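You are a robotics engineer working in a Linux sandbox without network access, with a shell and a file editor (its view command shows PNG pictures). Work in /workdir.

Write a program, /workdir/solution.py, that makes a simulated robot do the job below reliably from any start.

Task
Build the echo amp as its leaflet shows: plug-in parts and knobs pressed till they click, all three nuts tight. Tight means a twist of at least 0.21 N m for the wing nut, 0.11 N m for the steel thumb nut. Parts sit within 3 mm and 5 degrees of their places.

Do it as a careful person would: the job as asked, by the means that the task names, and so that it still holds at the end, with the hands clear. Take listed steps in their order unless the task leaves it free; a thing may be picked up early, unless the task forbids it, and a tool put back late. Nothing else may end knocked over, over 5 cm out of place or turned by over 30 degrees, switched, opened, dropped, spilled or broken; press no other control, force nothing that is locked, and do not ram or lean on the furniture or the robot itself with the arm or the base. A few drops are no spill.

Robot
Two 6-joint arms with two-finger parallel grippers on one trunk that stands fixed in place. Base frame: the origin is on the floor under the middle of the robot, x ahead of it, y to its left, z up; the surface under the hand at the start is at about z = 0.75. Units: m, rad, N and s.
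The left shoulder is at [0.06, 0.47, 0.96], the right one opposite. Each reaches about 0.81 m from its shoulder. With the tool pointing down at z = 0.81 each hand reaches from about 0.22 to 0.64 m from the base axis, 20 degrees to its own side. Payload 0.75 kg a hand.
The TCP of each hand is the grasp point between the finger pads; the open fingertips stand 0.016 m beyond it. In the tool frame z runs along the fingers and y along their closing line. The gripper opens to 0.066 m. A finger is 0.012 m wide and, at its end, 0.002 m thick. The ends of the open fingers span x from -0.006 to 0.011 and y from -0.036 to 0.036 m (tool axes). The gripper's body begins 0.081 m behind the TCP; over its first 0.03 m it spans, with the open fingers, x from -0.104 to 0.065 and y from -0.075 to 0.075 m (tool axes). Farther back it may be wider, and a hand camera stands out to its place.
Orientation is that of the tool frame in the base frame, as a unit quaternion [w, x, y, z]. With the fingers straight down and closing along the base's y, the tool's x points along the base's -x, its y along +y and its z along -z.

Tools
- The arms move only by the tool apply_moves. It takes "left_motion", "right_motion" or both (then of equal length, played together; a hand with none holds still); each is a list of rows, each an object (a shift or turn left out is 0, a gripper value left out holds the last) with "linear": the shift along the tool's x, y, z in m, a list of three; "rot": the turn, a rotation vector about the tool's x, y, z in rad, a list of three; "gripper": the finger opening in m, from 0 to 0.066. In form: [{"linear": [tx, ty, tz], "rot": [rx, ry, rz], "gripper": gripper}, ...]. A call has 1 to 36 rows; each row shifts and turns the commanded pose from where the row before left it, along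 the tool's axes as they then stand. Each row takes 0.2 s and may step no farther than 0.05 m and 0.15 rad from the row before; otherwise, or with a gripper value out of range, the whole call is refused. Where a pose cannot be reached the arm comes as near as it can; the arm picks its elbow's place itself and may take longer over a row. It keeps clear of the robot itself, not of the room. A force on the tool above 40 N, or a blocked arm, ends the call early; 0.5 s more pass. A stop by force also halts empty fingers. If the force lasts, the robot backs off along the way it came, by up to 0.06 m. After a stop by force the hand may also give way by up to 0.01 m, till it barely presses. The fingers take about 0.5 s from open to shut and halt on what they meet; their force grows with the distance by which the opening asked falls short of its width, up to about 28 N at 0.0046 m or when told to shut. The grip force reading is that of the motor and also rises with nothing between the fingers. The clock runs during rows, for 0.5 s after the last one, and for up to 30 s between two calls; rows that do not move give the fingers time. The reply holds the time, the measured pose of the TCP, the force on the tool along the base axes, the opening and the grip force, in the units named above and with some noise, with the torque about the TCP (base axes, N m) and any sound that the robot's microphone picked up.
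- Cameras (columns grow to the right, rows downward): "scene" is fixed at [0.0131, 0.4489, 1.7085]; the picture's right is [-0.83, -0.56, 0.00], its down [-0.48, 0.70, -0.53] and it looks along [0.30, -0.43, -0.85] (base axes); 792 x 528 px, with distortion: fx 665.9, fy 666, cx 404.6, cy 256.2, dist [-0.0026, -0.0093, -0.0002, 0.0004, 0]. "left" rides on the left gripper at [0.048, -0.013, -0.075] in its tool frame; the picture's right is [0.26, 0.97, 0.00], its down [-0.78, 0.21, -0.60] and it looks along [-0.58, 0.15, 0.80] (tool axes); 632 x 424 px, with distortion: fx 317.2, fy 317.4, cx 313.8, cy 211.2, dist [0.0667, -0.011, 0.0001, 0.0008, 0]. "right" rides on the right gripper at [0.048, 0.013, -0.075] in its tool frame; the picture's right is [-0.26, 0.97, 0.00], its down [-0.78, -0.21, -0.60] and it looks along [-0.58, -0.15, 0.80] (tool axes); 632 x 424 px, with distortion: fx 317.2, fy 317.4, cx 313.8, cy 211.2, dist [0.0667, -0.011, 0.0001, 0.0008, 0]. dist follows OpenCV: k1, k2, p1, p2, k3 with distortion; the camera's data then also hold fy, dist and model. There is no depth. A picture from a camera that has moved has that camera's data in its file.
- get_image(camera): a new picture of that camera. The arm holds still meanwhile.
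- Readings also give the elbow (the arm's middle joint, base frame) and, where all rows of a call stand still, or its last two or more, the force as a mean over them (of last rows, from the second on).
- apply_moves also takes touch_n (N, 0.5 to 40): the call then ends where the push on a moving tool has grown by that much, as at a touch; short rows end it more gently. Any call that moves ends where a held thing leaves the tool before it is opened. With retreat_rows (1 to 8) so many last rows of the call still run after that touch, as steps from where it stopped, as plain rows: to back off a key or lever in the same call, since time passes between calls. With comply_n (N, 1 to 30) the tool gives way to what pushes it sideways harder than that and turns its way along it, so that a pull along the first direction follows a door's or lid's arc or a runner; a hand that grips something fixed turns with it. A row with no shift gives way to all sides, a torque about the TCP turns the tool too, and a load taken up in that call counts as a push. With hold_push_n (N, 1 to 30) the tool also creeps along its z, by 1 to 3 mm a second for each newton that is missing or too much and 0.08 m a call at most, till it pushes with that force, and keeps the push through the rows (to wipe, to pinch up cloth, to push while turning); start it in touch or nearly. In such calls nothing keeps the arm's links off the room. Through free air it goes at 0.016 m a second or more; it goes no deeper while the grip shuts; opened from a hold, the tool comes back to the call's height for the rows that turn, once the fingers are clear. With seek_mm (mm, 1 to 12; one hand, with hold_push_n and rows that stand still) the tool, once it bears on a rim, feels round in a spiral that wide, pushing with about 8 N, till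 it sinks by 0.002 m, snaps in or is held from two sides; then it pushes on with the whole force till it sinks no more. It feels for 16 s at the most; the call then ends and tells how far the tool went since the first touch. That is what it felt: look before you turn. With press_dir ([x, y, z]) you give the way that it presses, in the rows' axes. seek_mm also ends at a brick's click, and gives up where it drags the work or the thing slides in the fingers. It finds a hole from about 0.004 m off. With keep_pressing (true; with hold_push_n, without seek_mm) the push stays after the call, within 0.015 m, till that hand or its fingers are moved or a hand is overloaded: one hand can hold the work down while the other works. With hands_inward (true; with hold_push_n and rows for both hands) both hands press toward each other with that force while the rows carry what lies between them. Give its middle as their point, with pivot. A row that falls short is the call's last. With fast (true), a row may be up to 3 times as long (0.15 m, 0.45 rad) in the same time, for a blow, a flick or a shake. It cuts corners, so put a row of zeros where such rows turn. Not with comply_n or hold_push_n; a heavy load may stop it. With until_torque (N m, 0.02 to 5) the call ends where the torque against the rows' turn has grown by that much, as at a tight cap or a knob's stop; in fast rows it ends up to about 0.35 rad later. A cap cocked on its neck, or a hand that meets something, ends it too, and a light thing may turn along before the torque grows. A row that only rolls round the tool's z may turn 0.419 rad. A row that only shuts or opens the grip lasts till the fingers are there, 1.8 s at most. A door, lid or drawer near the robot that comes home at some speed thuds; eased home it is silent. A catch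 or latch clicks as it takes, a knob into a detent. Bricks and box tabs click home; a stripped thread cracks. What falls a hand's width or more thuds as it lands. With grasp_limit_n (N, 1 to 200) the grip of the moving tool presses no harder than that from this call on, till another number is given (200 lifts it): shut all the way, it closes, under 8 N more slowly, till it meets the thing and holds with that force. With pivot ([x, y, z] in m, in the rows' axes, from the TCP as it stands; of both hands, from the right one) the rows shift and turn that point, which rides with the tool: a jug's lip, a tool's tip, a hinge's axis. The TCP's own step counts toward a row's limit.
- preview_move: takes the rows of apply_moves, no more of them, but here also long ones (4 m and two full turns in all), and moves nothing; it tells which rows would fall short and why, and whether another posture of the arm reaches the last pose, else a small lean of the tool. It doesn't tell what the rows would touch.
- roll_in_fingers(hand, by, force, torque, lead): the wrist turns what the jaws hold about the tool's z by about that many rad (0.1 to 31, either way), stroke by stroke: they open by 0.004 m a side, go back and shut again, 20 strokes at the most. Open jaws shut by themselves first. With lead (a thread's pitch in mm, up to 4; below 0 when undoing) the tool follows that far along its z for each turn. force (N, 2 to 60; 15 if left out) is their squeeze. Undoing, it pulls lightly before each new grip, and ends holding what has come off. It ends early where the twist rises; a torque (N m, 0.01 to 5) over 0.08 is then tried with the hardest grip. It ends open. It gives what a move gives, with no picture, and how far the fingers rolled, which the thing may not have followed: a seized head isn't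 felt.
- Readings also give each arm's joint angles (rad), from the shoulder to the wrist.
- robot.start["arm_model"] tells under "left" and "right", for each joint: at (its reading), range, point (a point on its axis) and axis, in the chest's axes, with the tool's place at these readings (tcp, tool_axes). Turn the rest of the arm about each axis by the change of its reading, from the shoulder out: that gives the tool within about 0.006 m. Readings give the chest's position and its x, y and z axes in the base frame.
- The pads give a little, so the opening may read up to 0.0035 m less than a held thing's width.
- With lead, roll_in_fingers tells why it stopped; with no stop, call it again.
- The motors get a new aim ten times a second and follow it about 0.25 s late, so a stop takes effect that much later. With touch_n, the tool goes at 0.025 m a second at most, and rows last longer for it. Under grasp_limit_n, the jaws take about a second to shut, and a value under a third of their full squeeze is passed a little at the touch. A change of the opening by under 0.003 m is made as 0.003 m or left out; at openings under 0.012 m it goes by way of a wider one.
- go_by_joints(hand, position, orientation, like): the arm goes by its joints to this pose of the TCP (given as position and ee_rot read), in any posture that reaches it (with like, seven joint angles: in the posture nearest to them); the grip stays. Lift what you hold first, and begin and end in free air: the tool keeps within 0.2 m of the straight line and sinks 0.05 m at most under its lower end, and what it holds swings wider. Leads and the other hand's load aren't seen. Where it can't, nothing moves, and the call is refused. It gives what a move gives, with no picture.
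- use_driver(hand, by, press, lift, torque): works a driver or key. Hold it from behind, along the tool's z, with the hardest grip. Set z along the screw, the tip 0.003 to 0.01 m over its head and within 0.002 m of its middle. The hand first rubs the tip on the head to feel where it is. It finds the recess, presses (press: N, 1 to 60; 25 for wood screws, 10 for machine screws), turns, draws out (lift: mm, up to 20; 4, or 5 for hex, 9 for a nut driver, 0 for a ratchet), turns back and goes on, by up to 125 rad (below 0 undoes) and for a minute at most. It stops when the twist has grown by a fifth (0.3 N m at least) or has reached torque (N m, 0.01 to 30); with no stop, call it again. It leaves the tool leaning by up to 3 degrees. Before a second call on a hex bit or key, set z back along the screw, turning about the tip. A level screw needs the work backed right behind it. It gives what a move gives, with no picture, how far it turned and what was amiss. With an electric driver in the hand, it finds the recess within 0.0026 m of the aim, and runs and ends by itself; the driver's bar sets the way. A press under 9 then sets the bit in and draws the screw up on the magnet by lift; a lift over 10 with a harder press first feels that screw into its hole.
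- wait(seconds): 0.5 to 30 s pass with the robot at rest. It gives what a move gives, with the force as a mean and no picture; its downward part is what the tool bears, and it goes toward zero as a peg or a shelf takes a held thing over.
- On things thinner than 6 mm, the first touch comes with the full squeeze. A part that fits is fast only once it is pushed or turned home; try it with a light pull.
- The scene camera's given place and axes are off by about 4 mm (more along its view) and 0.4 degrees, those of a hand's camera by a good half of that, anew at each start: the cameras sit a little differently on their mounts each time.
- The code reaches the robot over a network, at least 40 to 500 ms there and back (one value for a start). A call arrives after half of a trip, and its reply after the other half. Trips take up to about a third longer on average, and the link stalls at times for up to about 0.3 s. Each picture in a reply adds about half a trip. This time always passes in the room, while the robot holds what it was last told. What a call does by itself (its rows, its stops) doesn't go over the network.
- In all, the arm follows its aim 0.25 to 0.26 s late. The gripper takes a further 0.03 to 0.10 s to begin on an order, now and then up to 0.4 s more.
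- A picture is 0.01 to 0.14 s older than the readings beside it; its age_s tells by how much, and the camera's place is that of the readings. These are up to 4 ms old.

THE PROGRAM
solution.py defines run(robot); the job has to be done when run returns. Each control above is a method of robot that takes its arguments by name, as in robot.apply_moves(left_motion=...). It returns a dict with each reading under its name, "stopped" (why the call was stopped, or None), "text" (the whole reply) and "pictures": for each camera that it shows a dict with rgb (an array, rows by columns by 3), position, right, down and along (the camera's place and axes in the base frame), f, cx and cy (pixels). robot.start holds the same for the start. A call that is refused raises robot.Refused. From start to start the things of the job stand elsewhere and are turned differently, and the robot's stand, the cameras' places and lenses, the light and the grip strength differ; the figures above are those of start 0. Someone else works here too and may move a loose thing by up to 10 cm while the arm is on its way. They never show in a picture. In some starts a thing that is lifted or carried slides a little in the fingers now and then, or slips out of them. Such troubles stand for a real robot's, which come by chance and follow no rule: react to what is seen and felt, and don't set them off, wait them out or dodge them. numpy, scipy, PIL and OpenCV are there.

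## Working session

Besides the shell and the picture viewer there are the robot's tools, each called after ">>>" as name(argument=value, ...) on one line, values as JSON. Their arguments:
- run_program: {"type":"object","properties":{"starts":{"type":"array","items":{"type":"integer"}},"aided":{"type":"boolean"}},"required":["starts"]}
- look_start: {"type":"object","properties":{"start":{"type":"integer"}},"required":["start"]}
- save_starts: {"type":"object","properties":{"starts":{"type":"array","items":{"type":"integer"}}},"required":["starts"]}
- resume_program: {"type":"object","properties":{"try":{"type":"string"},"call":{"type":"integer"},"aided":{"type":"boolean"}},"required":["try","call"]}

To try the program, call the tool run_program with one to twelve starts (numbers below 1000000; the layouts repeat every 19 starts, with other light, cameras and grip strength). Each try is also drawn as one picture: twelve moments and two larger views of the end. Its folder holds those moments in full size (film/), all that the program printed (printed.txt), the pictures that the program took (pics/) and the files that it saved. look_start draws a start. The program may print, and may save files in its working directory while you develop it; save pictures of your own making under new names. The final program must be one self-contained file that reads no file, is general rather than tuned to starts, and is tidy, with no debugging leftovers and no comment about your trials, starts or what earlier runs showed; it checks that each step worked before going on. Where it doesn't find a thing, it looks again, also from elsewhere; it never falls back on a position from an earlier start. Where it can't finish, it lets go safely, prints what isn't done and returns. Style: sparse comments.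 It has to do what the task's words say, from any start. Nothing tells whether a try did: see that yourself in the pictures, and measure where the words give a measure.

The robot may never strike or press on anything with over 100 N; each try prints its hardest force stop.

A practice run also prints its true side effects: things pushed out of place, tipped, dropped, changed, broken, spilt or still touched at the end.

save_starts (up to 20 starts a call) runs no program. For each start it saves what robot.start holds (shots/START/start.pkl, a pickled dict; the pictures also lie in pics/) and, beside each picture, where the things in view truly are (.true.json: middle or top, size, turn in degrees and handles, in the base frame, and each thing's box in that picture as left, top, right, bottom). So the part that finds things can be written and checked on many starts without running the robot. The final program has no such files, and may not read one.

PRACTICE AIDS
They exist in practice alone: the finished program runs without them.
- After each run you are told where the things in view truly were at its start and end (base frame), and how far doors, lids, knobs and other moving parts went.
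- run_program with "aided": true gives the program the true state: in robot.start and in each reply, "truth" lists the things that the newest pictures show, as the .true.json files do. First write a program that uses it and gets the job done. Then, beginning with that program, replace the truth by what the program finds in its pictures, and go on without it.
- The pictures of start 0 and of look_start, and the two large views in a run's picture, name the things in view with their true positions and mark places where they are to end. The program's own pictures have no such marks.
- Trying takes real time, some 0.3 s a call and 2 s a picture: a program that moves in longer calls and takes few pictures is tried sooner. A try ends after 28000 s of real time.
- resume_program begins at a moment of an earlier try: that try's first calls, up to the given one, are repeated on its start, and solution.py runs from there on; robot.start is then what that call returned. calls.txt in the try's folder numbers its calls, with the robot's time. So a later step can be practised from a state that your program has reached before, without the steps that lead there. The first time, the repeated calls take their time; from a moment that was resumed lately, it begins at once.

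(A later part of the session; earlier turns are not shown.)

```bash
cd /workdir/dev; cat src/p6_room.py src/p7_find.py
```

```text
# ---------------------------------------------------------------- room to move

def skin(near, far, pace):
    """Points on the sides of a frustum between two rectangles (z, x from, x to, y from, y to)."""
    points = []
    for z, x0, x1, y0, y1 in np.linspace(near, far, int(abs(far[0] - near[0]) / pace) + 2):
        points += [(x, y, z) for x in np.linspace(x0, x1, int((x1 - x0) / pace) + 2) for y in (y0, y1)]
        points += [(x, y, z) for y in np.linspace(y0, y1, int((y1 - y0) / pace) + 2)[1:-1] for x in (x0, x1)]
    return np.array(points)


def block(x0, x1, y0, y1, z0, z1, pace=11):
    axes = [np.linspace(a, b, int((b - a) / pace) + 2) for a, b in ((x0, x1), (y0, y1))]
    return np.r_[[(x, y, z1) for x in axes[0] for y in axes[1]], skin((z0, x0, x1, y0, y1), (z1, x0, x1, y0, y1), 22)]


TIP_POINTS = skin((16, -3, 9, 0, 2.3), (-15, -13, 16, 0, 15.5), 3.5)
SHANK_POINTS = np.r_[skin(FINGER[1], FINGER[2], 7), skin(FINGER[2], FINGER[3], 12)]
BODY_POINTS = np.r_[block(-20, 32, -75, 75, -110, -78), block(40, 66, -27, 27, -95, -68),
                    block(-104, -60, -22, 22, -135, -88), block(-40, 40, -40, 40, -230, -110, 40)]
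TRUNK = ((120, -600, 600), (155, -600, -340), (155, 340, 600))
TIGHT, EASY, WIDE = (1, 3, 7), (4, 8, 14), (14, 14, 22)


class Room:
    """A height map of the table and what stands on it, also grown sideways by some margins."""

    CORNER, SIZE = np.array([100, -900]), (850, 1700)

    def __init__(self, ground, bodies):
        self.maps = {0: ground.copy()}
        for x, y0, y1 in TRUNK:
            self.stamp(self.maps[0], np.array([(0, y0, 1100), (x, y0, 1100), (x, y1, 1100), (0, y1, 1100)]))
        for shape, T in bodies:
            for hull in shape.hulls:
                self.stamp(self.maps[0], apply(T, hull))
        grown = self.maps[0]
        for margin in range(1, max(WIDE) + 1):
            grown = cv2.dilate(grown, cv2.getStructuringElement(cv2.MORPH_CROSS if margin % 2 == 0 else cv2.MORPH_RECT, (3, 3)))
            if margin in TIGHT + EASY + WIDE:
                self.maps[margin] = grown

    @classmethod
    def stamp(cls, heights, points):
        cells = np.clip((points[:, :2] - cls.CORNER).round().astype(np.int32), 0, np.array(cls.SIZE) - 1)
        low, high = cells.min(0), cells.max(0) + 1
        mask = np.zeros(high - low, np.uint8)
        cv2.fillConvexPoly(mask, cv2.convexHull(np.ascontiguousarray((cells - low)[:, ::-1])), 1)
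        patch = heights[low[0]:high[0], low[1]:high[1]]
        np.maximum(patch, mask * np.float32(points[:, Z].max()), out=patch)

    @classmethod
    def cells(cls, points):
        return tuple(np.clip((points[..., k] - cls.CORNER[k] + 0.5).astype(np.int32), 0, cls.SIZE[k] - 1) for k in (X, Y))

    def above(self, poses, points, margin):
        """For each pose, how far the lowest of its points stays above the map."""
        points = placed(poses.astype(np.float32), points.astype(np.float32))
        return (points[..., Z] - self.maps[margin][self.cells(points)]).min(1)

    def clearance(self, poses, opening, margins):
        """For each tool pose, how far the hand could still sink."""
        least = self.above(poses, BODY_POINTS, margins[2]) - margins[2]
        for side in (-1, 1):
            fingers = shifted(poses, side * np.reshape(opening, (-1, 1)) / 2 * poses[:, :3, Y])
            for points, margin, spare in ((TIP_POINTS, margins[0], -1.5), (SHANK_POINTS, margins[1], margins[1])):
                least = np.minimum(least, self.above(fingers, points * (1, side, 1), margin) - spare)
        return least

    def free_radius(self, points):
        """How far these points are from the nearest thing or table edge."""
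        radii = cv2.distanceTransform((self.maps[0] == TABLE_Z).astype(np.uint8), cv2.DIST_L2, 3)
        return radii[self.cells(points)]

    def opening(self, T, grip):
        """The widest handy opening for a grip with the tool at T."""
        for slack, margins in ((9, EASY), (7, EASY), (5, EASY), (5, TIGHT), (4, TIGHT), (3, TIGHT)):
            opening = opening_for(grip.width, min(slack, grip.slack))
            if self.clearance(T[None], opening, margins)[0] >= 0:
                break
        return opening


def opening_for(width, slack):
    return np.minimum(66.0, width + 2 * slack)


def grasp_costs(room, arm, poses, widths, lean_cost):
    """How awkward each tool pose is for this arm; infinite where it is out of reach or room."""
    shape, poses = poses.shape[:-2], poses.reshape(-1, 4, 4)
    widths, lean = np.broadcast_to(widths, shape).ravel(), np.pi - tilt_of(poses)
    cost = np.full(len(poses), np.inf)
    left = np.nonzero((lean < 56 * DEG) & (np.abs(poses[:, Z, Y]) < 0.15))[0]
    spare = np.minimum(arm.spare_reach(poses[left]), arm.spare_reach(raised(poses[left], 40)) + 2)
    left, spare = left[spare > 14], spare[spare > 14]
    cost[left] = lean_cost * (lean[left] / (16 * DEG)) ** 2 + 2 * np.maximum(1 - spare / 50, 0) ** 2
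    for slack, margins, fine in ((7, EASY, 1.0), (4, EASY, 2.0), (3, TIGHT, np.inf)):
        if len(left):
            left = left[room.clearance(poses[left], opening_for(widths[left], slack), margins) < 0]
            cost[left] += fine
    return cost.reshape(shape)


def hoisted(arm, T, height, drawn_in):
    """T lifted to a height and drawn toward the shoulder as far as the reach asks, or farther."""
    T = raised(T, max(height - T[Z, 3], 0))
    wrist = apply(T, (0, 0, -HAND_LENGTH)) - arm.shoulder
    most = np.sqrt(max((STRETCH - 15) ** 2 - wrist[Z] ** 2, 1)) - drawn_in
    return shifted(T, -np.r_[unit(wrist[:2]), 0] * max(norm(wrist[:2]) - most, 0))


def route(room, arm, goal, opening, cargo):
    """Joint angles that lead to the goal over everything; cargo holds points of what the hand carries."""
    start, best = arm.T, (-np.inf, None)
    for height, drawn_in in itertools.product((0, 850, 890, 930, 980, 1040), (0, 120)):
        A, B = hoisted(arm, start, height, drawn_in), hoisted(arm, goal, height, drawn_in)
        if min(arm.spare_reach(A), arm.spare_reach(B)) < -10:
            continue
        a, b = arm.joints(A), arm.joints(B)
        path = arm.line(start, A) + list(np.linspace(a, b, int(np.abs(b - a).max() / 0.04) + 2)) + arm.line(B, goal)
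        poses = shifted(chain(np.array(path) + arm.bend(a))[0], arm.shoulder)
        away = np.minimum(*(np.maximum(norm((poses - end)[:, :2, 3]), 100 * norm((poses - end)[:, :3, :3]).max(1))
                            for end in (start, goal)))
        spare = np.inf
        for chosen, margins, rise in ((away > 20, WIDE, 22), ((away > 6) & (away <= 20), EASY, 8)):
            if chosen.any():
                spare = min(spare, room.clearance(poses[chosen], opening, margins).min() - rise)
                if len(cargo):
                    spare = min(spare, room.above(poses[chosen], cargo, margins[1]).min() - rise)
        if spare > best[0]:
            best = spare, (arm.line(start, A, 40) if A is not start else []) + [a, b] + arm.line(B, goal, 40)
        if spare > 0:
            break
    if best[0] < -15:
        raise Failed("no free way for the arm")
    return best[1]


# ---------------------------------------------------------------- finding things

PACE = 2.0
CLUTTER = 12.0
PLAN = np.stack(np.meshgrid(np.arange(240, 800, PACE), np.arange(-800, 700, PACE), indexing="ij"), -1).astype(np.float32)


def resemblance(shades, shape):
    """How much shades look like a body, and how much they speak against its edge being near."""
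    strange, like = strangeness(shades), likeness(shades, shape.colour)
    return strange * like, strange * (0.35 + 0.65 * like if shape.colour[3] > 0 else like)


class Scan:
    """A view that is searched for things not yet known. It leaves out what known bodies cover."""

    def __init__(self, view, bodies):
        self.view, self.shades, self.bodies = view, shade(view.image), []
        self.open = 1 - cv2.dilate(view.cover([]), np.ones((9, 9))).astype(np.float32)
        self.leave_out(bodies)

    def leave_out(self, bodies):
        self.bodies += bodies
        self.open *= 1 - cv2.dilate(self.view.cover(bodies), np.ones((5, 5)))

    def plan(self, height):
        """The picture laid over the table's plan at this height: which cells it shows, and their shades."""
        camera, lens = np.float32(self.view.camera), self.view.lens
        drop, way = camera[Z, 3] - np.float32(TABLE_Z + height), PLAN - camera[:2, 3]
        local = way @ camera[:2, :3] - drop * camera[Z, :3]
        steep = way[..., X] ** 2 + way[..., Y] ** 2 < (1.5 * drop) ** 2
        seen = steep & (np.maximum(np.abs(local[..., X]), 1.5 * np.abs(local[..., Y])) < 1.1 * local[..., Z])
        pixels = np.full(PLAN.shape, -9, np.float32)
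        pixels[seen] = lens.project(local[seen])
        shown = sample(self.open, pixels) > 0.99
        return shown, sample(self.shades, pixels)[shown]

    def window(self, shape, T, widen):
        """A coarse grid of pixels round a body, with their shades and whether they are open."""
        middle = apply(inverse(self.view.camera), apply(T, shape.middle))
        pace = max(1.0, shape.radius * self.view.lens.focal[0] / middle[Z] / 18)
        half = int(widen * shape.radius * self.view.lens.focal[0] / middle[Z] / pace) + 4
        pixels = pixel_grid(*(u + pace * np.arange(-half, half + 1) for u in self.view.lens.project(middle)))
        return pixels, sample(self.shades, pixels), sample(self.open, pixels)

    def stencil(self, shape, T, rays):
        """The body's colours in a window, its silhouette and a band round that."""
        _, index, colours = self.view.render(rays.reshape(-1, 3), [(shape, T)])
        inside = np.float32(index >= 0).reshape(rays.shape[:2])
        band = cv2.dilate(inside, np.ones((7, 7))) - cv2.dilate(inside, np.ones((3, 3)))
        return colours.reshape(*inside.shape, 4), inside, band

    def slide(self, shape, poses):
        """Shifts each pose along the table to where its silhouette fits best. Returns merits and poses."""
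        pixels, shades, shown = self.window(shape, poses[0], 1.9)
        edge = len(pixels) // 5
        rays = self.view.rays(pixels[edge:-edge, edge:-edge])
        own, clutter = (np.float32(values * shown) for values in resemblance(shades, shape))
        found = []
        for T in poses:
            colours, inside, band = self.stencil(shape, T, rays)
            weight = np.float32(inside * (0.25 + likeness(shade(colours), shape.colour)))
            merits = [cv2.matchTemplate(a, b, cv2.TM_CCORR) for a, b in
                      ((own, weight), (shown, weight), (clutter, band), (shown, band))]
            merits = merits[0] / (0.7 * merits[1] + 0.3 * weight.sum() + 1) - merits[2] / (merits[3] + 0.2 * band.sum() + 1)
            middle, best = apply(T, shape.middle), np.unravel_index(merits.argmax(), merits.shape)
            pixel = self.view.project(middle) + pixels[best] - pixels[edge, edge]
            found.append((merits.max(), shifted(T, self.view.on_level(pixel, middle[Z]) - middle)))
        return found

    def judge(self, shape, T):
        """How well the body explains its pixels, and how much of it is in sight."""
        pixels, shades, shown = self.window(shape, T, 1.05)
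        colours, inside, band = self.stencil(shape, T, self.view.rays(pixels))
        strange = strangeness(shades)
        agreement = np.where(colours[..., 3] > 0, 0.3 + 0.7 * strange, strange) * likeness(shades, colours)
        clutter = resemblance(shades, shape)[1]
        merit = np.average(agreement, weights=inside * shown + 1e-6) - np.average(clutter, weights=band * shown + 1e-6)
        return merit, (inside * shown).sum() / (inside.sum() + 1)

    def sharpness(self, shape, T):
        """How good a look this view gives of the body."""
        middle = apply(T, shape.middle)
        if not self.view.shows(middle):
            return 0.0
        pixels, _, shown = self.window(shape, T, 1.05)
        inside = self.stencil(shape, T, self.view.rays(pixels))[1]
        in_sight, size = (inside * shown).sum() / (inside.sum() + 1), np.sqrt(inside.sum()) * norm(pixels[0, 1] - pixels[0, 0])
        return in_sight ** 3 * size * unit(self.view.camera[:3, 3] - middle)[Z]


def seeds(scans, kind, allowed, count):
    """Points of the table where a patch of the body's colour and size shows."""
    shape, sums = kind.shape, np.zeros((3, *PLAN.shape[:2]), np.float32)
    for scan in scans:
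        shown, shades = scan.plan(kind.perch + apply(kind.rests[-1], shape.heart)[Z])
        sums[:, shown] += (*resemblance(shades, shape), np.ones(len(shades)))
    size = 0.3 * np.sqrt(np.sort(shape.high - shape.low)[1:].prod()) / PACE
    own, clutter = (cv2.GaussianBlur(sums[k], (0, 0), sigma) / (cv2.GaussianBlur(sums[2], (0, 0), sigma) + 0.2)
                    for k, sigma in ((0, size), (1, 2.2 * size)))
    merit = allowed * own * (1 - clutter) ** 3
    peaks = np.argwhere((merit == cv2.dilate(merit, np.ones((7, 7)))) & (merit > 0.005))
    return [np.r_[PLAN[i, j], TABLE_Z] for i, j in sorted(peaks, key=lambda peak: -merit[tuple(peak)])[:count]]


def best_scans(scans, shape, T, count):
    sharpness = np.array([scan.sharpness(shape, T) for scan in scans])
    return [k for k in np.argsort(-sharpness)[:count] if sharpness[k] > 0.15 * sharpness.max()]


def half_turned(T, shape):
    middle = apply(T, shape.middle)
    return shifted(spin(np.pi) @ shifted(T, -middle), middle)


def examine(scans, shape, T, cov):
    """Fits a guess to these views. Returns its merit and its pose."""
    for scan in scans:
        fit = scan.view.track(shape, T, cov, scan.bodies, 14 if shape.radius > 50 else 6)
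        if fit.share > 0.45:
            T, cov = fit.T, np.linalg.inv(np.linalg.inv(cov) + 0.1 * fit.share ** 8 * fit.info)
    rows = []
    for scan in scans:
        fit = scan.view.track(shape, T, spread(1.5, 0.7), scan.bodies)
        rows.append((*scan.judge(shape, fit.T), fit.share))
    colours, in_sight, edges = np.transpose(rows)
    examine.last = np.round((colours.mean(), edges.mean(), in_sight.sum()), 2)
    return (colours + edges) @ in_sight ** 2 / (in_sight @ in_sight + 0.15), T


def find(scans, kind, allowed, count, cov):
    """The best candidates for a kind of part, as merit and pose."""
    shape, leads, found = kind.shape, [], []

    def best_of(near, poses):
        return max(((*examine(near, shape, T, cov), examine.last) for T in poses), key=first)

    for point in seeds(scans, kind, allowed, count if shape.radius > 50 else 4 * count + 4):
        poses = shifted(kind.poses, point + kind.perch * UP)
        near = [scans[k] for k in best_scans(scans, shape, poses[0], 4)]
        guesses = [sorted(scan.slide(shape, poses), key=first, reverse=True)[:3] for scan in near[:2]]
        if guesses and max(guess[0][0] for guess in guesses) > 0:
            leads.append((best_of(near, [guess[0][1] for guess in guesses])[0], near, [T for _, T in sum(guesses, [])]))
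    for _, near, poses in sorted(leads, key=first, reverse=True)[:count]:
        best = best_of(near, poses)
        for _ in range(3 if best[0] > 0.5 else 0):
            rest = kind.resting(best[1])
            near = [scans[k] for k in best_scans(scans, shape, rest, 4)] or near
            before, best = best[0], best_of(near, [rest, half_turned(rest, shape)] if len(kind.turns) == 1 else [rest])
            if best[0] < before + 0.04:
                break
        found.append(best)
    return sorted(found, key=first, reverse=True)


def morph(cells, operation, size):
    disc = cv2.getStructuringElement(cv2.MORPH_ELLIPSE, (int(size / PACE) | 1,) * 2)
    return cv2.morphologyEx(cells.astype(np.uint8), operation, disc) > 0


def patch_areas(cells):
    """For each marked cell, the area of the patch that it belongs to."""
    _, labels, stats, _ = cv2.connectedComponentsWithStats(cells.astype(np.uint8))
    return cells * stats[labels, cv2.CC_STAT_AREA] * PACE ** 2


def relief(scans, bodies):
    """Heights over the plan of what is no part of the kit: low clutter, the leaning leaflet and the wall."""
    shown, bare = np.zeros((2, *PLAN.shape[:2]))
    for scan in scans:
        cells, shades = scan.plan(2)
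        shown[cells] += 1
        bare[cells] += 1 - strangeness(shades)
    areas = patch_areas(morph(bare > 0.5 * shown, cv2.MORPH_OPEN, 26))
    clear = np.argwhere(areas > 0.15 * areas.max())
    table, known = np.zeros((2, *PLAN.shape[:2]), np.uint8)
    cv2.fillConvexPoly(table, cv2.convexHull(clear[:, ::-1].astype(np.int32)), 1)
    for shape, T in bodies:
        corners = (apply(T, np.vstack(shape.hulls))[:, :2] - PLAN[0, 0]) / PACE
        cv2.fillConvexPoly(known, cv2.convexHull(corners[:, ::-1].round().astype(np.int32)), 1)
    odd = patch_areas((bare < 0.3 * shown) & (table > 0) & ~morph(known, cv2.MORPH_DILATE, 8)) > 50
    tall = odd & morph(morph(odd, cv2.MORPH_OPEN, 66), cv2.MORPH_DILATE, 30)
    behind = np.maximum.accumulate(tall & (PLAN[..., X] > 400), axis=0).cumsum(0) * PACE
    heights = np.where(table > 0, TABLE_Z + CLUTTER * odd, TABLE_Z - 1)
    heights = np.maximum(heights, (behind > 0) * (TABLE_Z + np.minimum(CLUTTER + behind / 0.215, 320)))
    heights[0], heights[int(np.percentile(clear[:, 0], 99)):] = TABLE_Z - 1, 1500
    return heights.astype(np.float32)
```

```bash
cd /workdir/dev; cat src/p8_world.py src/pA_job.py
```

```text
# ---------------------------------------------------------------- the table and its things

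LYING = np.diag(np.r_[1, 1, 0.3, 0.6 * DEG, 0.6 * DEG, 3 * DEG] ** 2)
PROPPED = spread((1, 1, 3), (2, 2, 3))
UNCALIBRATED = spread((15, 15, 12), (4, 4, 6))
ROUGH = spread((6, 6, 1.5), (0.5, 0.5, 8))
SLIDE = spread(0.5, 0.7)
SLIPPED = spread((3, 3, 3), (5, 5, 3))
NUDGED = spread((4, 4, 0.3), (0.5, 0.5, 6))
JOLTED = spread((0.7, 0.7, 0), (0, 0, 0.25))
SHOVED = spread((4, 4, 0), (0, 0, 2))
SET_DOWN = spread((1.5, 1.5, 0.3), (0.4, 0.4, 3))
SEATED = spread((0.6, 0.6, 0.2), (0.25, 0.25, 1))
REGRASP = 3.0
IN_HAND = spread((1.5, 0.6, 1.0), (1, 2, 1.5))
FINGERS = {side: finger_shape(side, 0) for side in (-1, 1)}
FINGER_COVERS = {side: finger_shape(side, 1.0) for side in (-1, 1)}


class Thing(Frame):
    def __init__(self, kalman, kind, T, cov):
        super().__init__(kalman, None, T, cov)
        self.kind, self.shape, self.name, self.mounted = kind, kind.shape, kind.name, kind is CHASSIS
        self.top_known = not kind.badge

    @property
    def middle(self):
        return apply(self.T, self.shape.middle)


class Site:
    """Where a part belongs: on which other site, how high above its seat it enters, and which points must line up."""

    def __init__(self, kind, under, place, entry=0.0, keys=((0, 0, 0),), play=0.6, clicks=False, torque=0.0):
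        self.kind, self.under, self.local, self.entry = kind, under, pose(place), entry
        self.keys, self.play, self.clicks, self.torque = np.array(keys, float), play, clicks, torque
        self.part, self.done = None, False

    @property
    def base(self):
        return self.under.part

    @property
    def T(self):
        return (self.base or self.under).T @ self.local

    def miss(self, thing):
        """How far the thing's key points are off sideways, and how high above the seat."""
        off = apply(inverse(self.T) @ thing.T, self.keys) - self.keys
        return norm(off[:, :2]).max(), off[:, Z].mean()


def leaflet(chassis):
    """The sites in the order of the leaflet's steps."""
    def socket(kind, x, y, *_, **options):
        return Site(kind, main, (x, y, 1.6), 4.7, clicks=True, **options)

    root = Site(CHASSIS, None, (0, 0, 0))
    root.part = chassis
    tone = Site(TONE, root, (0, -46, 30), 4.5, [(-71, 6, 0), (71, 6, 0)], 0.7)
    main = Site(MAIN, root, (34, 30, 17.1), 4.5, [(-53, -22, 0), (53, -22, 0)], 0.7)
    return [Site(RING, root, (*POST, 7), 46), Site(DISC, root, (*POST, 33), 20),
            Site(WING, root, (*POST, 41.7), 11.3, torque=0.21), tone, main,
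            socket(FUSE, *SOCKETS["fuse"]), socket(RELAY, *SOCKETS["relay"]), *(socket(CAP, *at) for at in CAP_SOCKETS),
            socket(SINK, *SOCKETS["sink"], keys=[(-20, 0, 0), (20, 0, 0)]),
            socket(BLUE_MODULE, *SOCKETS["blue"]), socket(RED_MODULE, *SOCKETS["red"]),
            Site(HOOD, root, (0, 0, 7), 15.4, [(*at, 0) for at in STUDS], 0.9),
            *(Site(NUT, root, (*at, 61), 11, torque=0.11) for at in STUDS),
            *(Site(KNOB, tone, (x, 0, 33), 12, clicks=True) for x, _ in SHAFTS)]


class World:
    """The table with its things, as far as the cameras have shown them."""

    def __init__(self, robot):
        self.robot, self.kalman, self.things = robot, Filter(), []
        self.arms = [Arm(robot, self.kalman, name) for name in HANDS]
        self.ground, self.searched = np.full(Room.SIZE, TABLE_Z, np.float32), PLAN[..., X] < 660

    @property
    def chassis(self):
        return self.things[0]

    def other(self, arm):
        return self.arms[arm is self.arms[0]]

    def add(self, kind, T, cov):
        self.things.append(Thing(self.kalman, kind, T, cov))
        return self.things[-1]

    def all_of(self, kind):
        return [thing for thing in self.things if thing.kind is kind]

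    def loose(self):
        return [thing for thing in self.things if not thing.mounted and not thing.parent]

    def bodies(self, without=()):
        return [(thing.shape, thing.T) for thing in self.things if thing not in without]

    def room(self, without=()):
        return Room(self.ground, [(t.shape, t.T) for t in self.things if t not in without and t.parent not in self.arms])

    def view(self, arm, picture=None):
        picture = picture or arm.picture()
        tool = inverse(arm.camera.local)
        own = [(FINGER_COVERS[side], tool @ pose((0, side * arm.gap / 2, 0))) for side in (-1, 1)]
        view = View(picture, arm.camera.T, own, arm.gain)
        arm.gain = view.gain
        return view

    def fit(self, view, H, shape, T, others, doubt=0):
        cov = self.kalman.doubt(H) + doubt
        J = view.jacobian(apply(T, shape.middle)[None], T[:3, 3])[0]
        reach = min(3 * np.sqrt(np.linalg.eigvalsh(J @ cov @ J.T).max()), 45)
        return view.track(shape, T, cov, others, reach if reach > 4 else 0)

    def accept(self, view, arm, H, T, fit, floor):
        soften = np.linalg.inv(np.eye(6) + fit.info @ floor)
        self.kalman.update(H, soften @ fit.info, soften @ (fit.info @ twist_between(T, fit.T) + fit.pull))
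        view.camera = arm.camera.T

    def measure(self, view, arm, thing, doubt=None, least=0.55):
        """Fits a known thing to the picture and, if it matches, learns from that. With doubt, it may have shifted."""
        if not view.shows(thing.middle, thing.shape.radius):
            return False
        T, others = thing.T, [(t.shape, t.T) for t in self.things if t is not thing]
        H = thing.against(arm.camera)
        thing.fit = fit = self.fit(view, H, thing.shape, T, others)
        if doubt is not None and fit.share < 0.9:
            mover = self.chassis if doubt is SHOVED else thing
            A = lever(mover.place, thing.place)
            wider = self.fit(view, H, thing.shape, T, others, A @ doubt @ A.T)
            if wider.share > max(fit.share + 0.08, 0.55) and wider.count > 60 * (doubt is SHOVED):
                mover.loosen(doubt)
                thing.fit = fit = wider
        if fit.share < (0.4 if thing is arm.held else least) or fit.count < 15:
            return False
        size, ray = thing.shape.radius, thing.middle - view.camera[:3, 3]
        floor = spread(0.12, 0.15 / size / DEG)
        floor[:3, :3] += np.outer(ray, ray) * (0.2 / size) ** 2
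        self.accept(view, arm, H, T, fit, floor)
        return True

    def measure_fingers(self, arm, picture=None):
        view = self.view(arm, picture)
        view.own = []
        for side in (-1, 1):
            T = arm.T @ pose((0, side * arm.gap / 2, 0))
            H = arm.against(arm.camera, T[:3, 3])
            fit = self.fit(view, H, FINGERS[side], T, [])
            if fit.share > 0.6:
                self.accept(view, arm, H, T, fit, spread(0.3, 0.3))

    def bearings(self, view, arm):
        """Measures the large parts of the amp. Tells whether one was seen."""
        marks = [thing for thing in self.things if thing.mounted and thing.shape.radius > 50]
        marks.sort(key=lambda mark: (mark.kind is not HOOD, mark.kind is not CHASSIS))
        return any([self.measure(view, arm, mark, SHOVED) for mark in marks])

    def look(self, arm, thing, doubt=None, at_amp=False):
        """Measures a thing in a new picture, and the amp too if asked. Tells whether they were seen."""
        view = self.view(arm)
        placed = not at_amp or self.bearings(view, arm)
        return self.measure(view, arm, thing, doubt) and placed

    def recall(self, shot):
        """The view of an earlier picture, from where its camera is now believed to have been."""
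        arm, reply, picture = shot
        arm.take_in(reply)
        arm.moved_to(camera_pose(picture) @ inverse(arm.mount))
        return self.view(arm, picture)

    def scans(self, shots, without=()):
        return [Scan(self.recall(shot), self.bodies(without)) for shot in shots]

    def sightings(self, shots):
        """Guesses at the chassis in single pictures of an arm whose errors are still unknown, the best first."""
        found = []
        for shot in shots:
            scan = Scan(self.recall(shot), [])
            found += [(merit, T, shot) for merit, T, _ in find([scan], CHASSIS, PLAN[..., X] < 640, 2, UNCALIBRATED)[:1]]
            if found and found[-1][0] > 1.25:
                break
        return sorted((guess for guess in found if guess[0] > 0.75), key=lambda guess: -guess[0])

    def anchor(self, shots):
        """Finds the chassis, and by it the arms' largest errors."""
        found = [self.sightings([shot for shot in shots if shot[0] is arm]) for arm in self.arms]
        pairs = [(a, b) for a, b in itertools.product(*found) if norm(twist_between(a[1], b[1]) * (1, 1, 1, 0, 0, 250)) < 120]
        if not pairs:
            raise Failed("the chassis is not in sight")
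        pair = max(pairs, key=lambda pair: pair[0][0] + pair[1][0])
        chassis = self.add(CHASSIS, CHASSIS.resting(pair[0][1]), spread((60, 60, 1), (0.1, 0.1, 20)))
        for _, T, shot in pair:
            view, arm = self.recall(shot), shot[0]
            H = chassis.against(arm.camera)
            fit = view.track(chassis.shape, chassis.T, self.kalman.doubt(H), start=T)
            self.accept(view, arm, H, chassis.T, fit, spread(1, 0.5))
        self.study(shots, chassis)

    def study(self, shots, thing):
        """Measures a thing in all these pictures, the surest ones first."""
        for least in (0.8, 0.7, 0.55):
            shots = [shot for shot in shots if not self.measure(self.recall(shot), shot[0], thing, least=least)]

    def discover(self, shots, scans, kind):
        """Adds the missing things of a kind that the scans show."""
        count, cov, line = KIT[kind] - len(self.all_of(kind)), PROPPED if kind.perch else LYING, ""
        for merit, T, *dbg in find(scans, kind, self.searched, count + 2, cov + ROUGH):
            middle = apply(T, kind.shape.middle)
            if all(norm(middle - thing.middle) > 12 for thing in self.things):
                line += f" {merit:.2f}" + "*" * int(count and merit > 0.85)
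                if count and merit > 0.85:
                    count -= 1
                    thing = self.add(kind, kind.resting(T), cov + ROUGH * (1, 1, 0, 0, 0, 1))
                    best = best_scans(scans, kind.shape, T, 3) if kind.shape.radius < 50 else range(len(shots))
                    self.study([shots[k] for k in best], thing)
                    for scan in scans:
                        scan.leave_out([(thing.shape, thing.T)])
        print("|" + kind.name[:4] + line if line else "", end="")

    def chart(self, scans):
        """Maps what stands on the table besides the kit."""
        heights = relief(scans, self.bodies())
        self.searched = (heights >= TABLE_Z) & (heights <= TABLE_Z + CLUTTER)
        cells = [np.clip((Room.CORNER[k] + np.arange(Room.SIZE[k]) - PLAN[0, 0, k]) / PACE + 0.5, 0, PLAN.shape[k] - 1)
                 for k in (X, Y)]
        self.ground = heights[np.ix_(*(axis.astype(int) for axis in cells))]
        for thing in self.things:
            if thing in self.loose() and thing.kind.perch > 2 and thing.place[Z] > TABLE_Z + 2:
                Room.stamp(self.ground, apply(thing.T, thing.shape.footprint(-6 if thing.kind is MAIN else 4)))

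    def review(self, shots):
        """Forgets the loose things that are no longer where they were."""
        for shot in shots:
            self.bearings(self.recall(shot), shot[0])
        scans = self.scans(shots, self.loose())
        for thing in self.loose():
            seen = [self.measure(self.recall(shots[k]), shots[k][0], thing, SET_DOWN, 0.65)
                    for k in best_scans(scans, thing.shape, thing.T, 4)]
            if seen and np.mean(seen) < 0.5:
                print("   gone", thing.name, seen)
                self.things.remove(thing)

    def take_stock(self, shots):
        """Finds the kit in the pictures of a tour, the large parts first, as they teach the arms' errors."""
        if not self.things:
            self.anchor(shots)
        else:
            self.review(shots)
        for kind in self.missing():
            if kind.shape.radius > 50:
                self.discover(shots, self.scans(shots), kind)
        scans = self.scans(shots)
        self.chart(scans)
        for _ in range(2):
            for kind in self.missing():
                self.discover(shots, scans, kind)
            self.chart(scans)

    def missing(self):
        return [kind for kind, count in KIT.items() if len(self.all_of(kind)) < count]


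# ---------------------------------------------------------------- the job

# Where a hand goes to survey its side of the table: x, y, z, yaw and lean in degrees.
TOUR = ([(320, 120, 1090, 0, 8)] + [(270, y, 960, 0, 0) for y in (20, 190, 360, 520)]
        + [(400, y, 950, 0, 12) for y in (450, 250, 70)]
        + [(480, y, 970, 90, 18) for y in (130, 250, 370)] + [(480, y, 970, -90, 18) for y in (400, 280, 160)])


class Job(Bench):
    def __init__(self, robot):
        super().__init__(robot)
        self.sites, self.tours = [], 0

    def survey(self):
        """Tours the table with both hand cameras, each time along another way, till the whole kit is found."""
        for _ in range(3):
            shots, offset = [], about(Z, 2.4 * self.tours) @ (30, 0, -15) * (self.tours > 0)
            self.tours += 1
            for arm in self.arms:
                side = np.sign(arm.shoulder[Y])
                for x, y, z, yaw, lean in TOUR:
                    R = about(Y, -lean * DEG) @ about(Z, side * (yaw + offset[Y] / 2) * DEG) @ DOWN
                    self.travel(arm, pose((x, side * y, z) + offset, R), 66)
                    shots.append((arm, arm.reply, arm.picture()))
            self.keep(shots)
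            try:
                self.take_stock(shots)
            finally:
                for arm in self.arms:
                    arm.call("wait", seconds=0.5)
            if not self.missing():
                return
        raise Failed("not found: " + ", ".join(kind.name for kind in self.missing()))

    def berth(self, chassis):
        """The shift of the chassis that brings its sites best into reach, and the loose things in its way."""
        shifts = np.array([(x, y, 0) for x in range(-220, 50, 10) for y in range(-150, 160, 10)], float)
        way = np.linspace(0, 1, 13)[:, None, None, None] * shifts[:, None]
        small = [thing for thing in self.loose() if thing.kind.perch < 2 and thing.kind is not HOOD]
        free = self.room(small + [chassis]).free_radius(apply(chassis.T, chassis.shape.footprint(0, 24)) + way).min(2)
        cost = np.where((free[2:] >= np.clip(free[0] - 1, 2, 10)).all(0) | ~shifts.any(1), 0, np.inf)
        cost += norm(shifts) / 80 + np.maximum(16 - free[-1], 0) / 8 + 0.7 * shifts.any(1)
        hinders = []
        for thing in small:
            points = apply(inverse(chassis.T), apply(thing.T, thing.shape.points[::4]) - way)
            gap = (np.abs(points[..., :2]) - chassis.shape.high[:2]).max(-1).min(2)
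            hinders.append((gap < np.minimum(gap[0] - 1, 12)).any(0) | (gap[-1] < 14))
            cost += (3 if thing.kind is TONE else 1) * hinders[-1]
        for site in self.sites:
            options = []
            for arm in self.arms:
                far = norm((site.T[:3, 3] + shifts - arm.shoulder)[:, :2]) + 20 * (site.kind is HOOD)
                handed = min(norm((thing.place - arm.shoulder)[:2]) for thing in self.all_of(site.kind)) > 700
                options.append((np.maximum(far - 550, 0) / 30) ** 2 + 50 * (site.torque > 0) * (far > 580)
                               + handed * (1.5 + site.kind.shape.radius / 25))
            cost += np.min(options, 0)
        best = cost.argmin()
        print("   berth", shifts[best], round(cost[best], 1), "stay", round(cost[~shifts.any(1)][0], 1),
              [thing.name for thing, hinder in zip(small, hinders) if hinder[best]])
        return shifts[best], [thing for thing, hinder in zip(small, hinders) if hinder[best]]

    def make_room(self):
        """Clears the way and slides the chassis to where both hands reach it."""
        chassis = self.all_of(CHASSIS)[0]
        for _ in range(3):
            shift, hindrances = self.berth(chassis)
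            lane = apply(chassis.T, chassis.shape.footprint(20))
            self.clear_away(hindrances, np.r_[lane, lane + shift])
            if not shift.any():
                return
            self.haul(chassis, shifted(chassis.T, shift))

    def fill(self, site):
        if site.kind is HOOD and not site.part:
            hood = self.all_of(HOOD)[0]
            near = [thing for thing in self.loose() if thing is not hood and norm(thing.place - site.T[:3, 3]) < 220]
            self.clear_away([thing for thing in near if self.ease(thing, [hood], [(hood.shape, site.T)]) > 5],
                            apply(site.T, hood.shape.footprint(30)))
        if not site.part:
            spare = [thing for thing in self.loose() if thing.kind is site.kind]
            places = [other.T[Y, 3] for other in self.sites if other.kind is site.kind and not other.part]
            self.insert(sorted(spare, key=lambda thing: thing.place[Y])[sorted(places).index(site.T[Y, 3])], site)
        if site.torque:
            self.screw(site)
        elif site.clicks and not site.done:
            self.push_home(site)
        if not site.done:
            raise Failed(f"the {site.kind.name} is not home")

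    def recover(self):
        """Frees the hands and finds out anew where the things are."""
        for arm in self.arms:
            thing = arm.held
            if thing and not thing.mounted:
                self.things.remove(thing)
                arm.held, arm.load = None, 0.0
            if not arm.parked:
                arm.grip(min(arm.gap + 10, 66))
                arm.rise(45)
        self.survey()

    def insist(self, step, *arguments):
        for _ in range(4):
            try:
                return step(*arguments)
            except Failed as trouble:
                print(f"Trouble: {trouble}.")
                self.recover()
        raise Failed("it keeps going wrong")

    def build(self):
        for arm in self.arms:
            self.measure_fingers(arm, self.robot.start["pictures"][arm.name])
        self.survey()
        self.sites = leaflet(self.all_of(CHASSIS)[0])
        self.insist(self.make_room)
        for site in self.sites:
            self.insist(self.fill, site)
        for arm in self.arms:
            self.park(arm)
```

```bash
cd /workdir/dev; cat src/p9_bench.py
```

```text
# ---------------------------------------------------------------- handling things

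# Tool poses, from a point, that show the point at a slant between the open fingers.
PEEKS = np.array([pose(R=DOWN @ about(Y, lean * DEG)) @ pose((back, 0, -height))
                  for lean in LEANS[:9] for back, height in ((55, 50), (70, 85))])


class Bench(World):
    """The arms' skills at the table."""

    def travel(self, arm, goal, opening=None):
        if not self.other(arm).parked:
            self.park(self.other(arm))
        arm.parked = False
        self.steer(arm, goal, opening)

    def park(self, arm):
        side = np.sign(arm.shoulder[Y])
        self.steer(arm, pose((330, side * 480, 980), about(Z, -side * 0.3) @ DOWN))
        arm.parked = True

    def steer(self, arm, goal, opening=None):
        cargo = apply(arm.held.local, arm.held.shape.points) if arm.held else np.zeros((0, 3))
        path = route(self.room(), arm, goal, max(arm.gap, opening or 0), cargo)
        motions = np.diff([arm.exact_joints()] + path, axis=0)
        path = [q + arm.trail(motion) for q, motion in zip(path, motions) if np.abs(motion).max() > 0.004]
        if path:
            arm.follow(path + [path[-1]])
        if opening is not None and abs(opening - arm.opening) > 0.5:
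            arm.grip(opening)
        arm.lead = np.zeros(6)

    def settle(self, arm, goal, sideways, upward):
        for _ in range(5):
            arm.land(goal)
            miss = apply(arm.T, PINCH) - apply(goal, PINCH)
            if norm(miss[:2]) < sideways and abs(miss[Z]) < upward:
                break

    def find_top(self, thing):
        """Looks at an end of a lying part to learn which end is its top."""
        tools = shifted(YAWS[:, None] @ PEEKS, thing.middle).reshape(-1, 4, 4)
        room, costs, votes = self.room([thing]), [], []
        for arm in self.arms:
            ways = (tools @ arm.camera.local)[:, :3, 3] - thing.middle
            sight = thing.middle + np.linspace(0.15, 1, 30)[:, None, None] * ways
            hidden = (sight[..., Z] < room.maps[4][room.cells(sight)]).any(0)
            costs.append(grasp_costs(self.room(), arm, raised(tools, -10), 52, 0.1) + 9 * hidden + norm(ways) / 40
                         + 8 * (1 - np.abs(unit(ways) @ thing.T[:3, Z])))
        costs = np.array(costs)
        for _ in range(4):
            a, k = np.unravel_index(costs.argmin(), costs.shape)
            costs[a, norm(tools[:, :3, 3] - tools[k, :3, 3]) < 35] += 3
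            arm = self.arms[a]
            self.travel(arm, tools[k], 66)
            if (arm.camera.place - thing.middle) @ thing.T[:3, Z] < 0:
                thing.local, votes = half_turned(thing.local, thing.shape), [-vote for vote in votes]
            view = self.view(arm)
            if not self.measure(view, arm, thing, NUDGED):
                raise Failed(f"the {thing.name} is not where it was")
            marked, plain = (shade(sample(view.image, view.project(apply(thing.fit.T, points))[None])[0].mean(0))
                             for points in thing.kind.badge)
            silver = shade(SILVER) - shade(thing.shape.colour)
            votes.append((marked - plain) @ silver / (silver @ silver) - 0.24)
            self.note(view, arm, f"top {thing.name} {np.round(votes, 2)} {thing.fit.share:.2f}")
            if abs(sum(votes)) > 0.12:
                break
        if sum(votes) < 0:
            thing.local = half_turned(thing.local, thing.shape)
        thing.top_known = True

    def take(self, arm, thing, grip):
        start, width = thing.middle, grip.width

        def goal():
            return thing.T @ grip.T

        def check():
            if not self.look(arm, thing, doubt=NUDGED) or norm(thing.middle - start) > 12:
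                raise Failed(f"the {thing.name} is not where it was")

        self.travel(arm, raised(goal(), 42), self.room([thing]).opening(goal(), grip))
        check()
        arm.land(raised(goal(), 14))
        check()
        self.settle(arm, goal(), 1.0, 0.8)
        off = twist_between(np.eye(4), inverse(arm.T) @ goal())
        arm.grip(0)
        if not max(width - 4.5, 0.6 * width) < arm.gap < width + 2:
            raise Failed(f"the grip missed the {thing.name}")
        thing.reset(arm, nudged(np.eye(4), off * (1, 0, 1, 0, 1, 0)) @ inverse(grip.T), IN_HAND)
        arm.held, arm.load, arm.hold = thing, thing.kind.weight, grip

    def check_grip(self, arm, at_amp=False):
        """Measures how the held thing lies in the fingers."""
        thing = arm.held
        thing.loosen(SLIDE)
        if arm.gap < 0.5 * arm.hold.width or not self.look(arm, thing, SLIPPED, at_amp):
            raise Failed(f"the {thing.name} is not in the fingers as it was")

    def let_go(self, arm, parent):
        thing, arm.held, arm.load = arm.held, None, 0.0
        thing.attach(parent)
        arm.grip(self.room([thing]).opening(arm.T, arm.hold))
        arm.rise(35)

    def set_down(self, arm, T):
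        thing = arm.held

        def goal(height):
            return raised(T @ inverse(thing.local), height)

        self.travel(arm, goal(25))
        self.check_grip(arm)
        arm.land(goal(4))
        arm.sink(thing.place[Z] - T[Z, 3] + 1)
        self.let_go(arm, None)
        thing.reset(None, T, SET_DOWN)
        if not self.look(arm, thing, doubt=NUDGED):
            raise Failed(f"the {thing.name} did not stay as it was set down")

    def drag(self, arm, goal):
        """Pulls what the hand grips along the table till the tool is at the goal."""
        lead = np.zeros(6)
        for _ in range(10):
            way = twist_between(arm.T, goal)
            if norm(way[:2]) < 5:
                break
            q = arm.joints(nudged(arm.T, way * min(1, 20 / norm(way[:2]))))
            arm.go(q + lead)
            lead = np.clip(lead + 0.6 * (q - arm.exact_joints()), -0.1, 0.1)
        arm.go(arm.exact_joints())

    def haul(self, chassis, goal):
        """Slides the chassis over the table."""
        costs = self.costs(self.room([chassis]), CHASSIS, [chassis.T, goal], 0.3).sum(0)[..., 0]
        a, g = np.unravel_index(costs.argmin(), costs.shape)
        if np.isinf(costs.min()):
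            raise Failed("the chassis is out of reach")
        arm = self.arms[a]
        self.take(arm, chassis, CHASSIS.grips[g])
        for _ in range(8):
            chassis.loosen(SLIDE + NUDGED / 4)
            way = twist_between(chassis.T, goal) if self.look(arm, chassis, doubt=NUDGED) else np.zeros(6)
            print("   haul", arm.name, way[:3].round(), (way[3:] / DEG).round(1), round(arm.gap, 1))
            if norm(way[:2]) < 7:
                break
            self.drag(arm, nudged(chassis.T, way * min(1, 45 / norm(way[:2]))) @ inverse(chassis.local))
        self.let_go(arm, None)
        chassis.reset(None, CHASSIS.resting(chassis.T), spread((3, 3, 1), (0.1, 0.1, 2)))
        if not self.look(arm, chassis, doubt=NUDGED):
            raise Failed("the chassis is not where it was left")

    def spots(self, room, thing, goal):
        """Poses in which to set a thing down, for either arm and between the two, and how cramped they are."""
        grid = np.array([(x, y, TABLE_Z) for x in range(290, 640, 10) for y in range(-520, 530, 10)])
        free = room.free_radius(grid) - min(thing.shape.radius, 40)
        far = np.array([norm(grid[:, :2] - arm.shoulder[:2]) for arm in self.arms])
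        detour = norm(grid - thing.place) + norm(grid - goal)
        merits = [np.minimum(free, 90) - 0.5 * np.maximum(np.abs(d - 420) - 50, 0) - 0.05 * detour for d in far]
        merits += [np.minimum(free, 40) - 0.5 * np.maximum(far[k], 650) - np.maximum(far[1 - k], 560) for k in (0, 1)]
        merits += [np.minimum(free, 55) - np.maximum(far.max(0), 570)]
        chosen, left = [], free > 12
        for merit in merits + merits:
            if left.any():
                chosen.append(np.where(left, merit, -np.inf).argmax())
                left &= norm(grid - grid[chosen[-1]]) > 25
        poses = shifted(thing.kind.poses, grid[chosen, None]).reshape(-1, 4, 4)
        free = room.free_radius(placed(poses, thing.shape.points)).min(1)
        return poses[free > 10], np.maximum(50 - free[free > 10], 0) / 20

    def costs(self, room, kind, poses, lean_cost):
        """Grasp costs by pose, arm, grip and symmetric turn of the part."""
        tools = np.reshape(poses, (-1, 1, 1, 4, 4)) @ kind.turns @ kind.tools[:, None]
        return np.stack([grasp_costs(room, arm, tools, kind.widths[:, None], lean_cost) for arm in self.arms],
                        1) + kind.fines[:, None]

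    def plan(self, thing, site):
        """The arm and grip to take a thing with, and where to set it down first. With no site, it is only put aside."""
        kind, room = thing.kind, self.room([thing])
        here = self.costs(room, kind, thing.T, 0.3)[0]
        direct = np.full(here.shape[:2], np.inf)
        if site:
            direct = self.costs(room, kind, site.T, 1e3 if site.torque else 1.0)[0].min(-1)
            direct[:, kind.fines >= MAKESHIFT] = np.inf
        onward = direct
        if (here.min(-1) + direct).min() > REGRASP:
            poses, cramped = self.spots(room, thing, site.T[:3, 3] if site else thing.place)
            there = self.costs(room, kind, poses, 0.3) + cramped[:, None, None, None] / 2
            detour = norm(poses[:, :3, 3] - thing.place) / 400
            for _ in range(4):
                beyond = (there.min(-1) + onward).min((1, 2)) if site else detour
                through = there + REGRASP + beyond[:, None, None, None]
                onward = np.minimum(direct, through.min((0, 3), initial=np.inf))
        total = here + onward[..., None]
        a, g, turn_index = np.unravel_index(total.argmin(), total.shape)
        if total.min() > 100:
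            raise Failed(f"no way to bring the {thing.name} to its place")
        stop = None
        if direct[a, g] > onward[a, g]:
            k, other_turn = np.unravel_index(through[:, a, g].argmin(), through[:, a, g].shape)
            stop = poses[k] @ kind.turns[other_turn]
        self.total = total.min()
        return self.arms[a], g, kind.turns[turn_index], stop

    def ease(self, thing, without=(), ghosts=()):
        """The cost of the best grip on a thing where it lies, as if other things were gone or were there."""
        return self.costs(Room(self.ground, self.bodies([thing, *without]) + list(ghosts)), thing.kind, thing.T, 0.3).min()

    def clear_away(self, things, area):
        """Puts things aside, off the area that these points span."""
        ground = self.ground.copy()
        Room.stamp(self.ground, area * (1, 1, 0) + (TABLE_Z + 0.5) * UP)
        try:
            for thing in things:
                self.lift(thing, None)
        finally:
            self.ground = ground

    def unblock(self, thing):
        """Moves a loose neighbour that keeps the hand from a thing."""
        if np.isinf(self.ease(thing)):
            for other in sorted(self.loose(), key=lambda other: norm(other.place - thing.place))[1:6]:
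                if np.isfinite(self.ease(thing, [other])) and np.isfinite(self.ease(other)):
                    return self.clear_away([other], thing.place + 75 * YAWS[:, :3, X])

    def lift(self, thing, site):
        """Picks a thing up and, if it needs another grip, sets it down. Returns the arm that still holds it."""
        self.unblock(thing)
        if not thing.top_known and tilt_of(thing.T) > 1:
            self.find_top(thing)
        arm, g, turned, stop = self.plan(thing, site)
        thing.local = thing.local @ turned
        self.take(arm, thing, thing.kind.grips[g])
        arm.rise(20)
        self.check_grip(arm)
        if stop is None:
            return arm
        self.set_down(arm, stop)
        return None

    def fetch(self, thing, site):
        """Gets the thing into a hand that can bring it to its site. Returns that arm."""
        for _ in range(7):
            arm = self.lift(thing, site)
            if arm:
                return arm
        raise Failed(f"the {thing.name} could not be regrasped")

    def enter(self, arm, site):
        """Lines the held part up over its site and lowers it in, feeling around if it does not go."""
        thing = arm.held
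        tools = site.T @ site.kind.turns @ inverse(thing.local)
        awkward = grasp_costs(self.room(), arm, tools, arm.hold.width, 1.0)
        roll = joints_for(shifted(tools, -arm.shoulder))[0][:, 5]
        site.local = site.local @ site.kind.turns[(np.minimum(awkward, 50) + 0.1 * np.abs(roll + 1.5 * (site.torque > 0))).argmin()]

        def goal(height, side=(0, 0)):
            return shifted(site.T @ inverse(thing.local), (*side, site.entry + height))

        self.travel(arm, goal(60 if thing.kind is HOOD else 25))
        self.check_grip(arm, True)
        for attempt in range(9):
            side = 0.45 * np.sqrt(max(attempt - 1, 0)) * about(Z, 2.4 * attempt)[:2, X]
            for landing in range(5):
                arm.land(goal(3, side))
                if not landing:
                    self.check_grip(arm, True)
                off = apply(thing.T, site.keys) - apply(goal(3, side) @ thing.local, site.keys)
                if norm(off[:, :2]).max() < site.play * (1 + landing / 5):
                    break
            before = site.miss(thing)
            arm.sink(site.miss(thing)[1] - site.entry + 4.5)
            print("   enter", attempt, landing, np.round(before, 2), np.round(site.miss(thing), 2))
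            if site.miss(thing)[1] < site.entry - 2.2:
                return
        raise Failed(f"the {thing.name} does not go in")

    def press(self, arm, point, forces):
        """Bears down harder and harder till a click is heard or something gives."""
        q, level = arm.aim, arm.place[Z]
        with suppress(Stopped):
            for force in forces:
                if "snap" in arm.heard or arm.place[Z] < level - 2.5:
                    break
                arm.go(q + arm.lean_on(-force * UP, point))
                print("   press", force, arm.force, round(arm.place[Z] - level, 1), arm.heard)
            arm.go(q)

    def insert(self, thing, site):
        """Brings a part to its site. A nut is left in the fingers, on the start of its thread."""
        arm = self.fetch(thing, site)
        arm.heard = ""
        self.enter(arm, site)
        site.part, thing.mounted = thing, True
        if site.torque:
            arm.sink(site.miss(thing)[1] - 4)
            return
        arm.sink(site.miss(thing)[1] + 0.5)
        if site.clicks:
            self.press(arm, thing.place, (7, 10, 13, 16))
        else:
            arm.go(arm.aim + arm.lean_on(-3 * UP, thing.place))
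        print("   seat", np.round(site.miss(thing), 2))
        self.let_go(arm, site.base)
        self.chassis.loosen(JOLTED)
        thing.reset(site.base, site.local @ spin(yaw_of(inverse(site.T) @ thing.T)), SEATED)
        seen = self.look(arm, thing, SLIPPED, True)
        sideways, height = site.miss(thing)
        print("   left", seen, np.round(site.miss(thing), 2))
        site.done = "snap" in arm.heard if site.clicks else seen and sideways < 2.5 and height < 2

    def push_home(self, site):
        """Presses on the top of a part that stands in its socket, with the fingertips."""
        thing, kind = site.part, site.kind
        top = thing.shape.high[Z] * UP
        grips = (kind.turns[:, None] @ kind.tools[kind.widths == kind.widths[0]]).reshape(-1, 4, 4)
        grips = shifted(grips, top - (grips @ (PINCH[X], 0, TIP, 1))[:, :3])
        room, tools = self.room([thing]), thing.T @ grips
        costs = np.array([grasp_costs(room, arm, tools, -3, 2.0) + 0.01 * norm((tools - arm.T)[:, :3, Y]) + arm.parked
                          for arm in self.arms])
        a, g = np.unravel_index(costs.argmin(), costs.shape)
        arm, grip = self.arms[a], grips[g]
        self.travel(arm, raised(thing.T @ grip, 25), 0 if kind.shape.high[:2].max() < 11 else 12)
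        self.look(arm, thing, at_amp=True)
        self.settle(arm, raised(thing.T @ grip, 4), 1.2, 2)
        arm.heard = ""
        arm.sink(4.5)
        self.press(arm, apply(thing.T, top), (10, 14, 18, 21, 24, 27))
        arm.rise(30)
        self.chassis.loosen(JOLTED)
        site.done = "snap" in arm.heard

    def screw(self, site):
        """Turns a nut home in strokes. A wing nut is tight at its torque, a round one once the fingers have slipped on it."""
        nut, winged = site.part, site.kind is WING
        arm = nut.parent
        height, free, firm = 5.0, [], 0
        for stroke in range(28):
            start, idle = arm.aim, np.mean(free) if free else 0.1
            torques = arm.twist(idle, 1.45 * site.torque if winged else np.inf, np.inf if winged else 0.055)
            free += list(torques + idle) if stroke in (1, 2, 3) else []
            firm += stroke > 3 and (torques[-1] > 1.45 * site.torque if winged else torques[-3:].mean() > 0.055)
            seated = site.local @ pose((0, 0, max(height - 0.45, 0)), about(Z, yaw_of(inverse(site.T) @ nut.T)))
            nut.reset(site.base, seated, spread((0.5, 0.5, 0.6), (0.3, 0.3, 15 if winged else 1)))
            arm.held = None
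            self.chassis.loosen(4 * JOLTED)
            arm.grip(42 if winged else 26)
            self.look(arm, nut, at_amp=True)
            arm.go(start)
            self.look(arm, nut, at_amp=True)
            height = site.miss(nut)[1]
            print("   stroke", stroke, np.round(site.miss(nut), 1), round(idle, 3), (torques * 100).round(), firm)
            if firm >= (2 if winged else 3) and height < 1.2:
                arm.rise(35)
                site.done = True
                return
            heading = yaw_of(arm.T) + (wrap(yaw_of(nut.T) - yaw_of(arm.T), np.pi) if winged else 0)
            R = about(Z, heading + np.pi) @ DOWN
            goal = pose(nut.place + (TIP + (4.5 if winged else 3.8) - height) * UP - 2.5 * R[:, X], R)
            self.settle(arm, goal, 1.0, 0.7)
            arm.grip(0)
            nut.attach(arm)
        raise Failed(f"the {nut.name} does not tighten")
```

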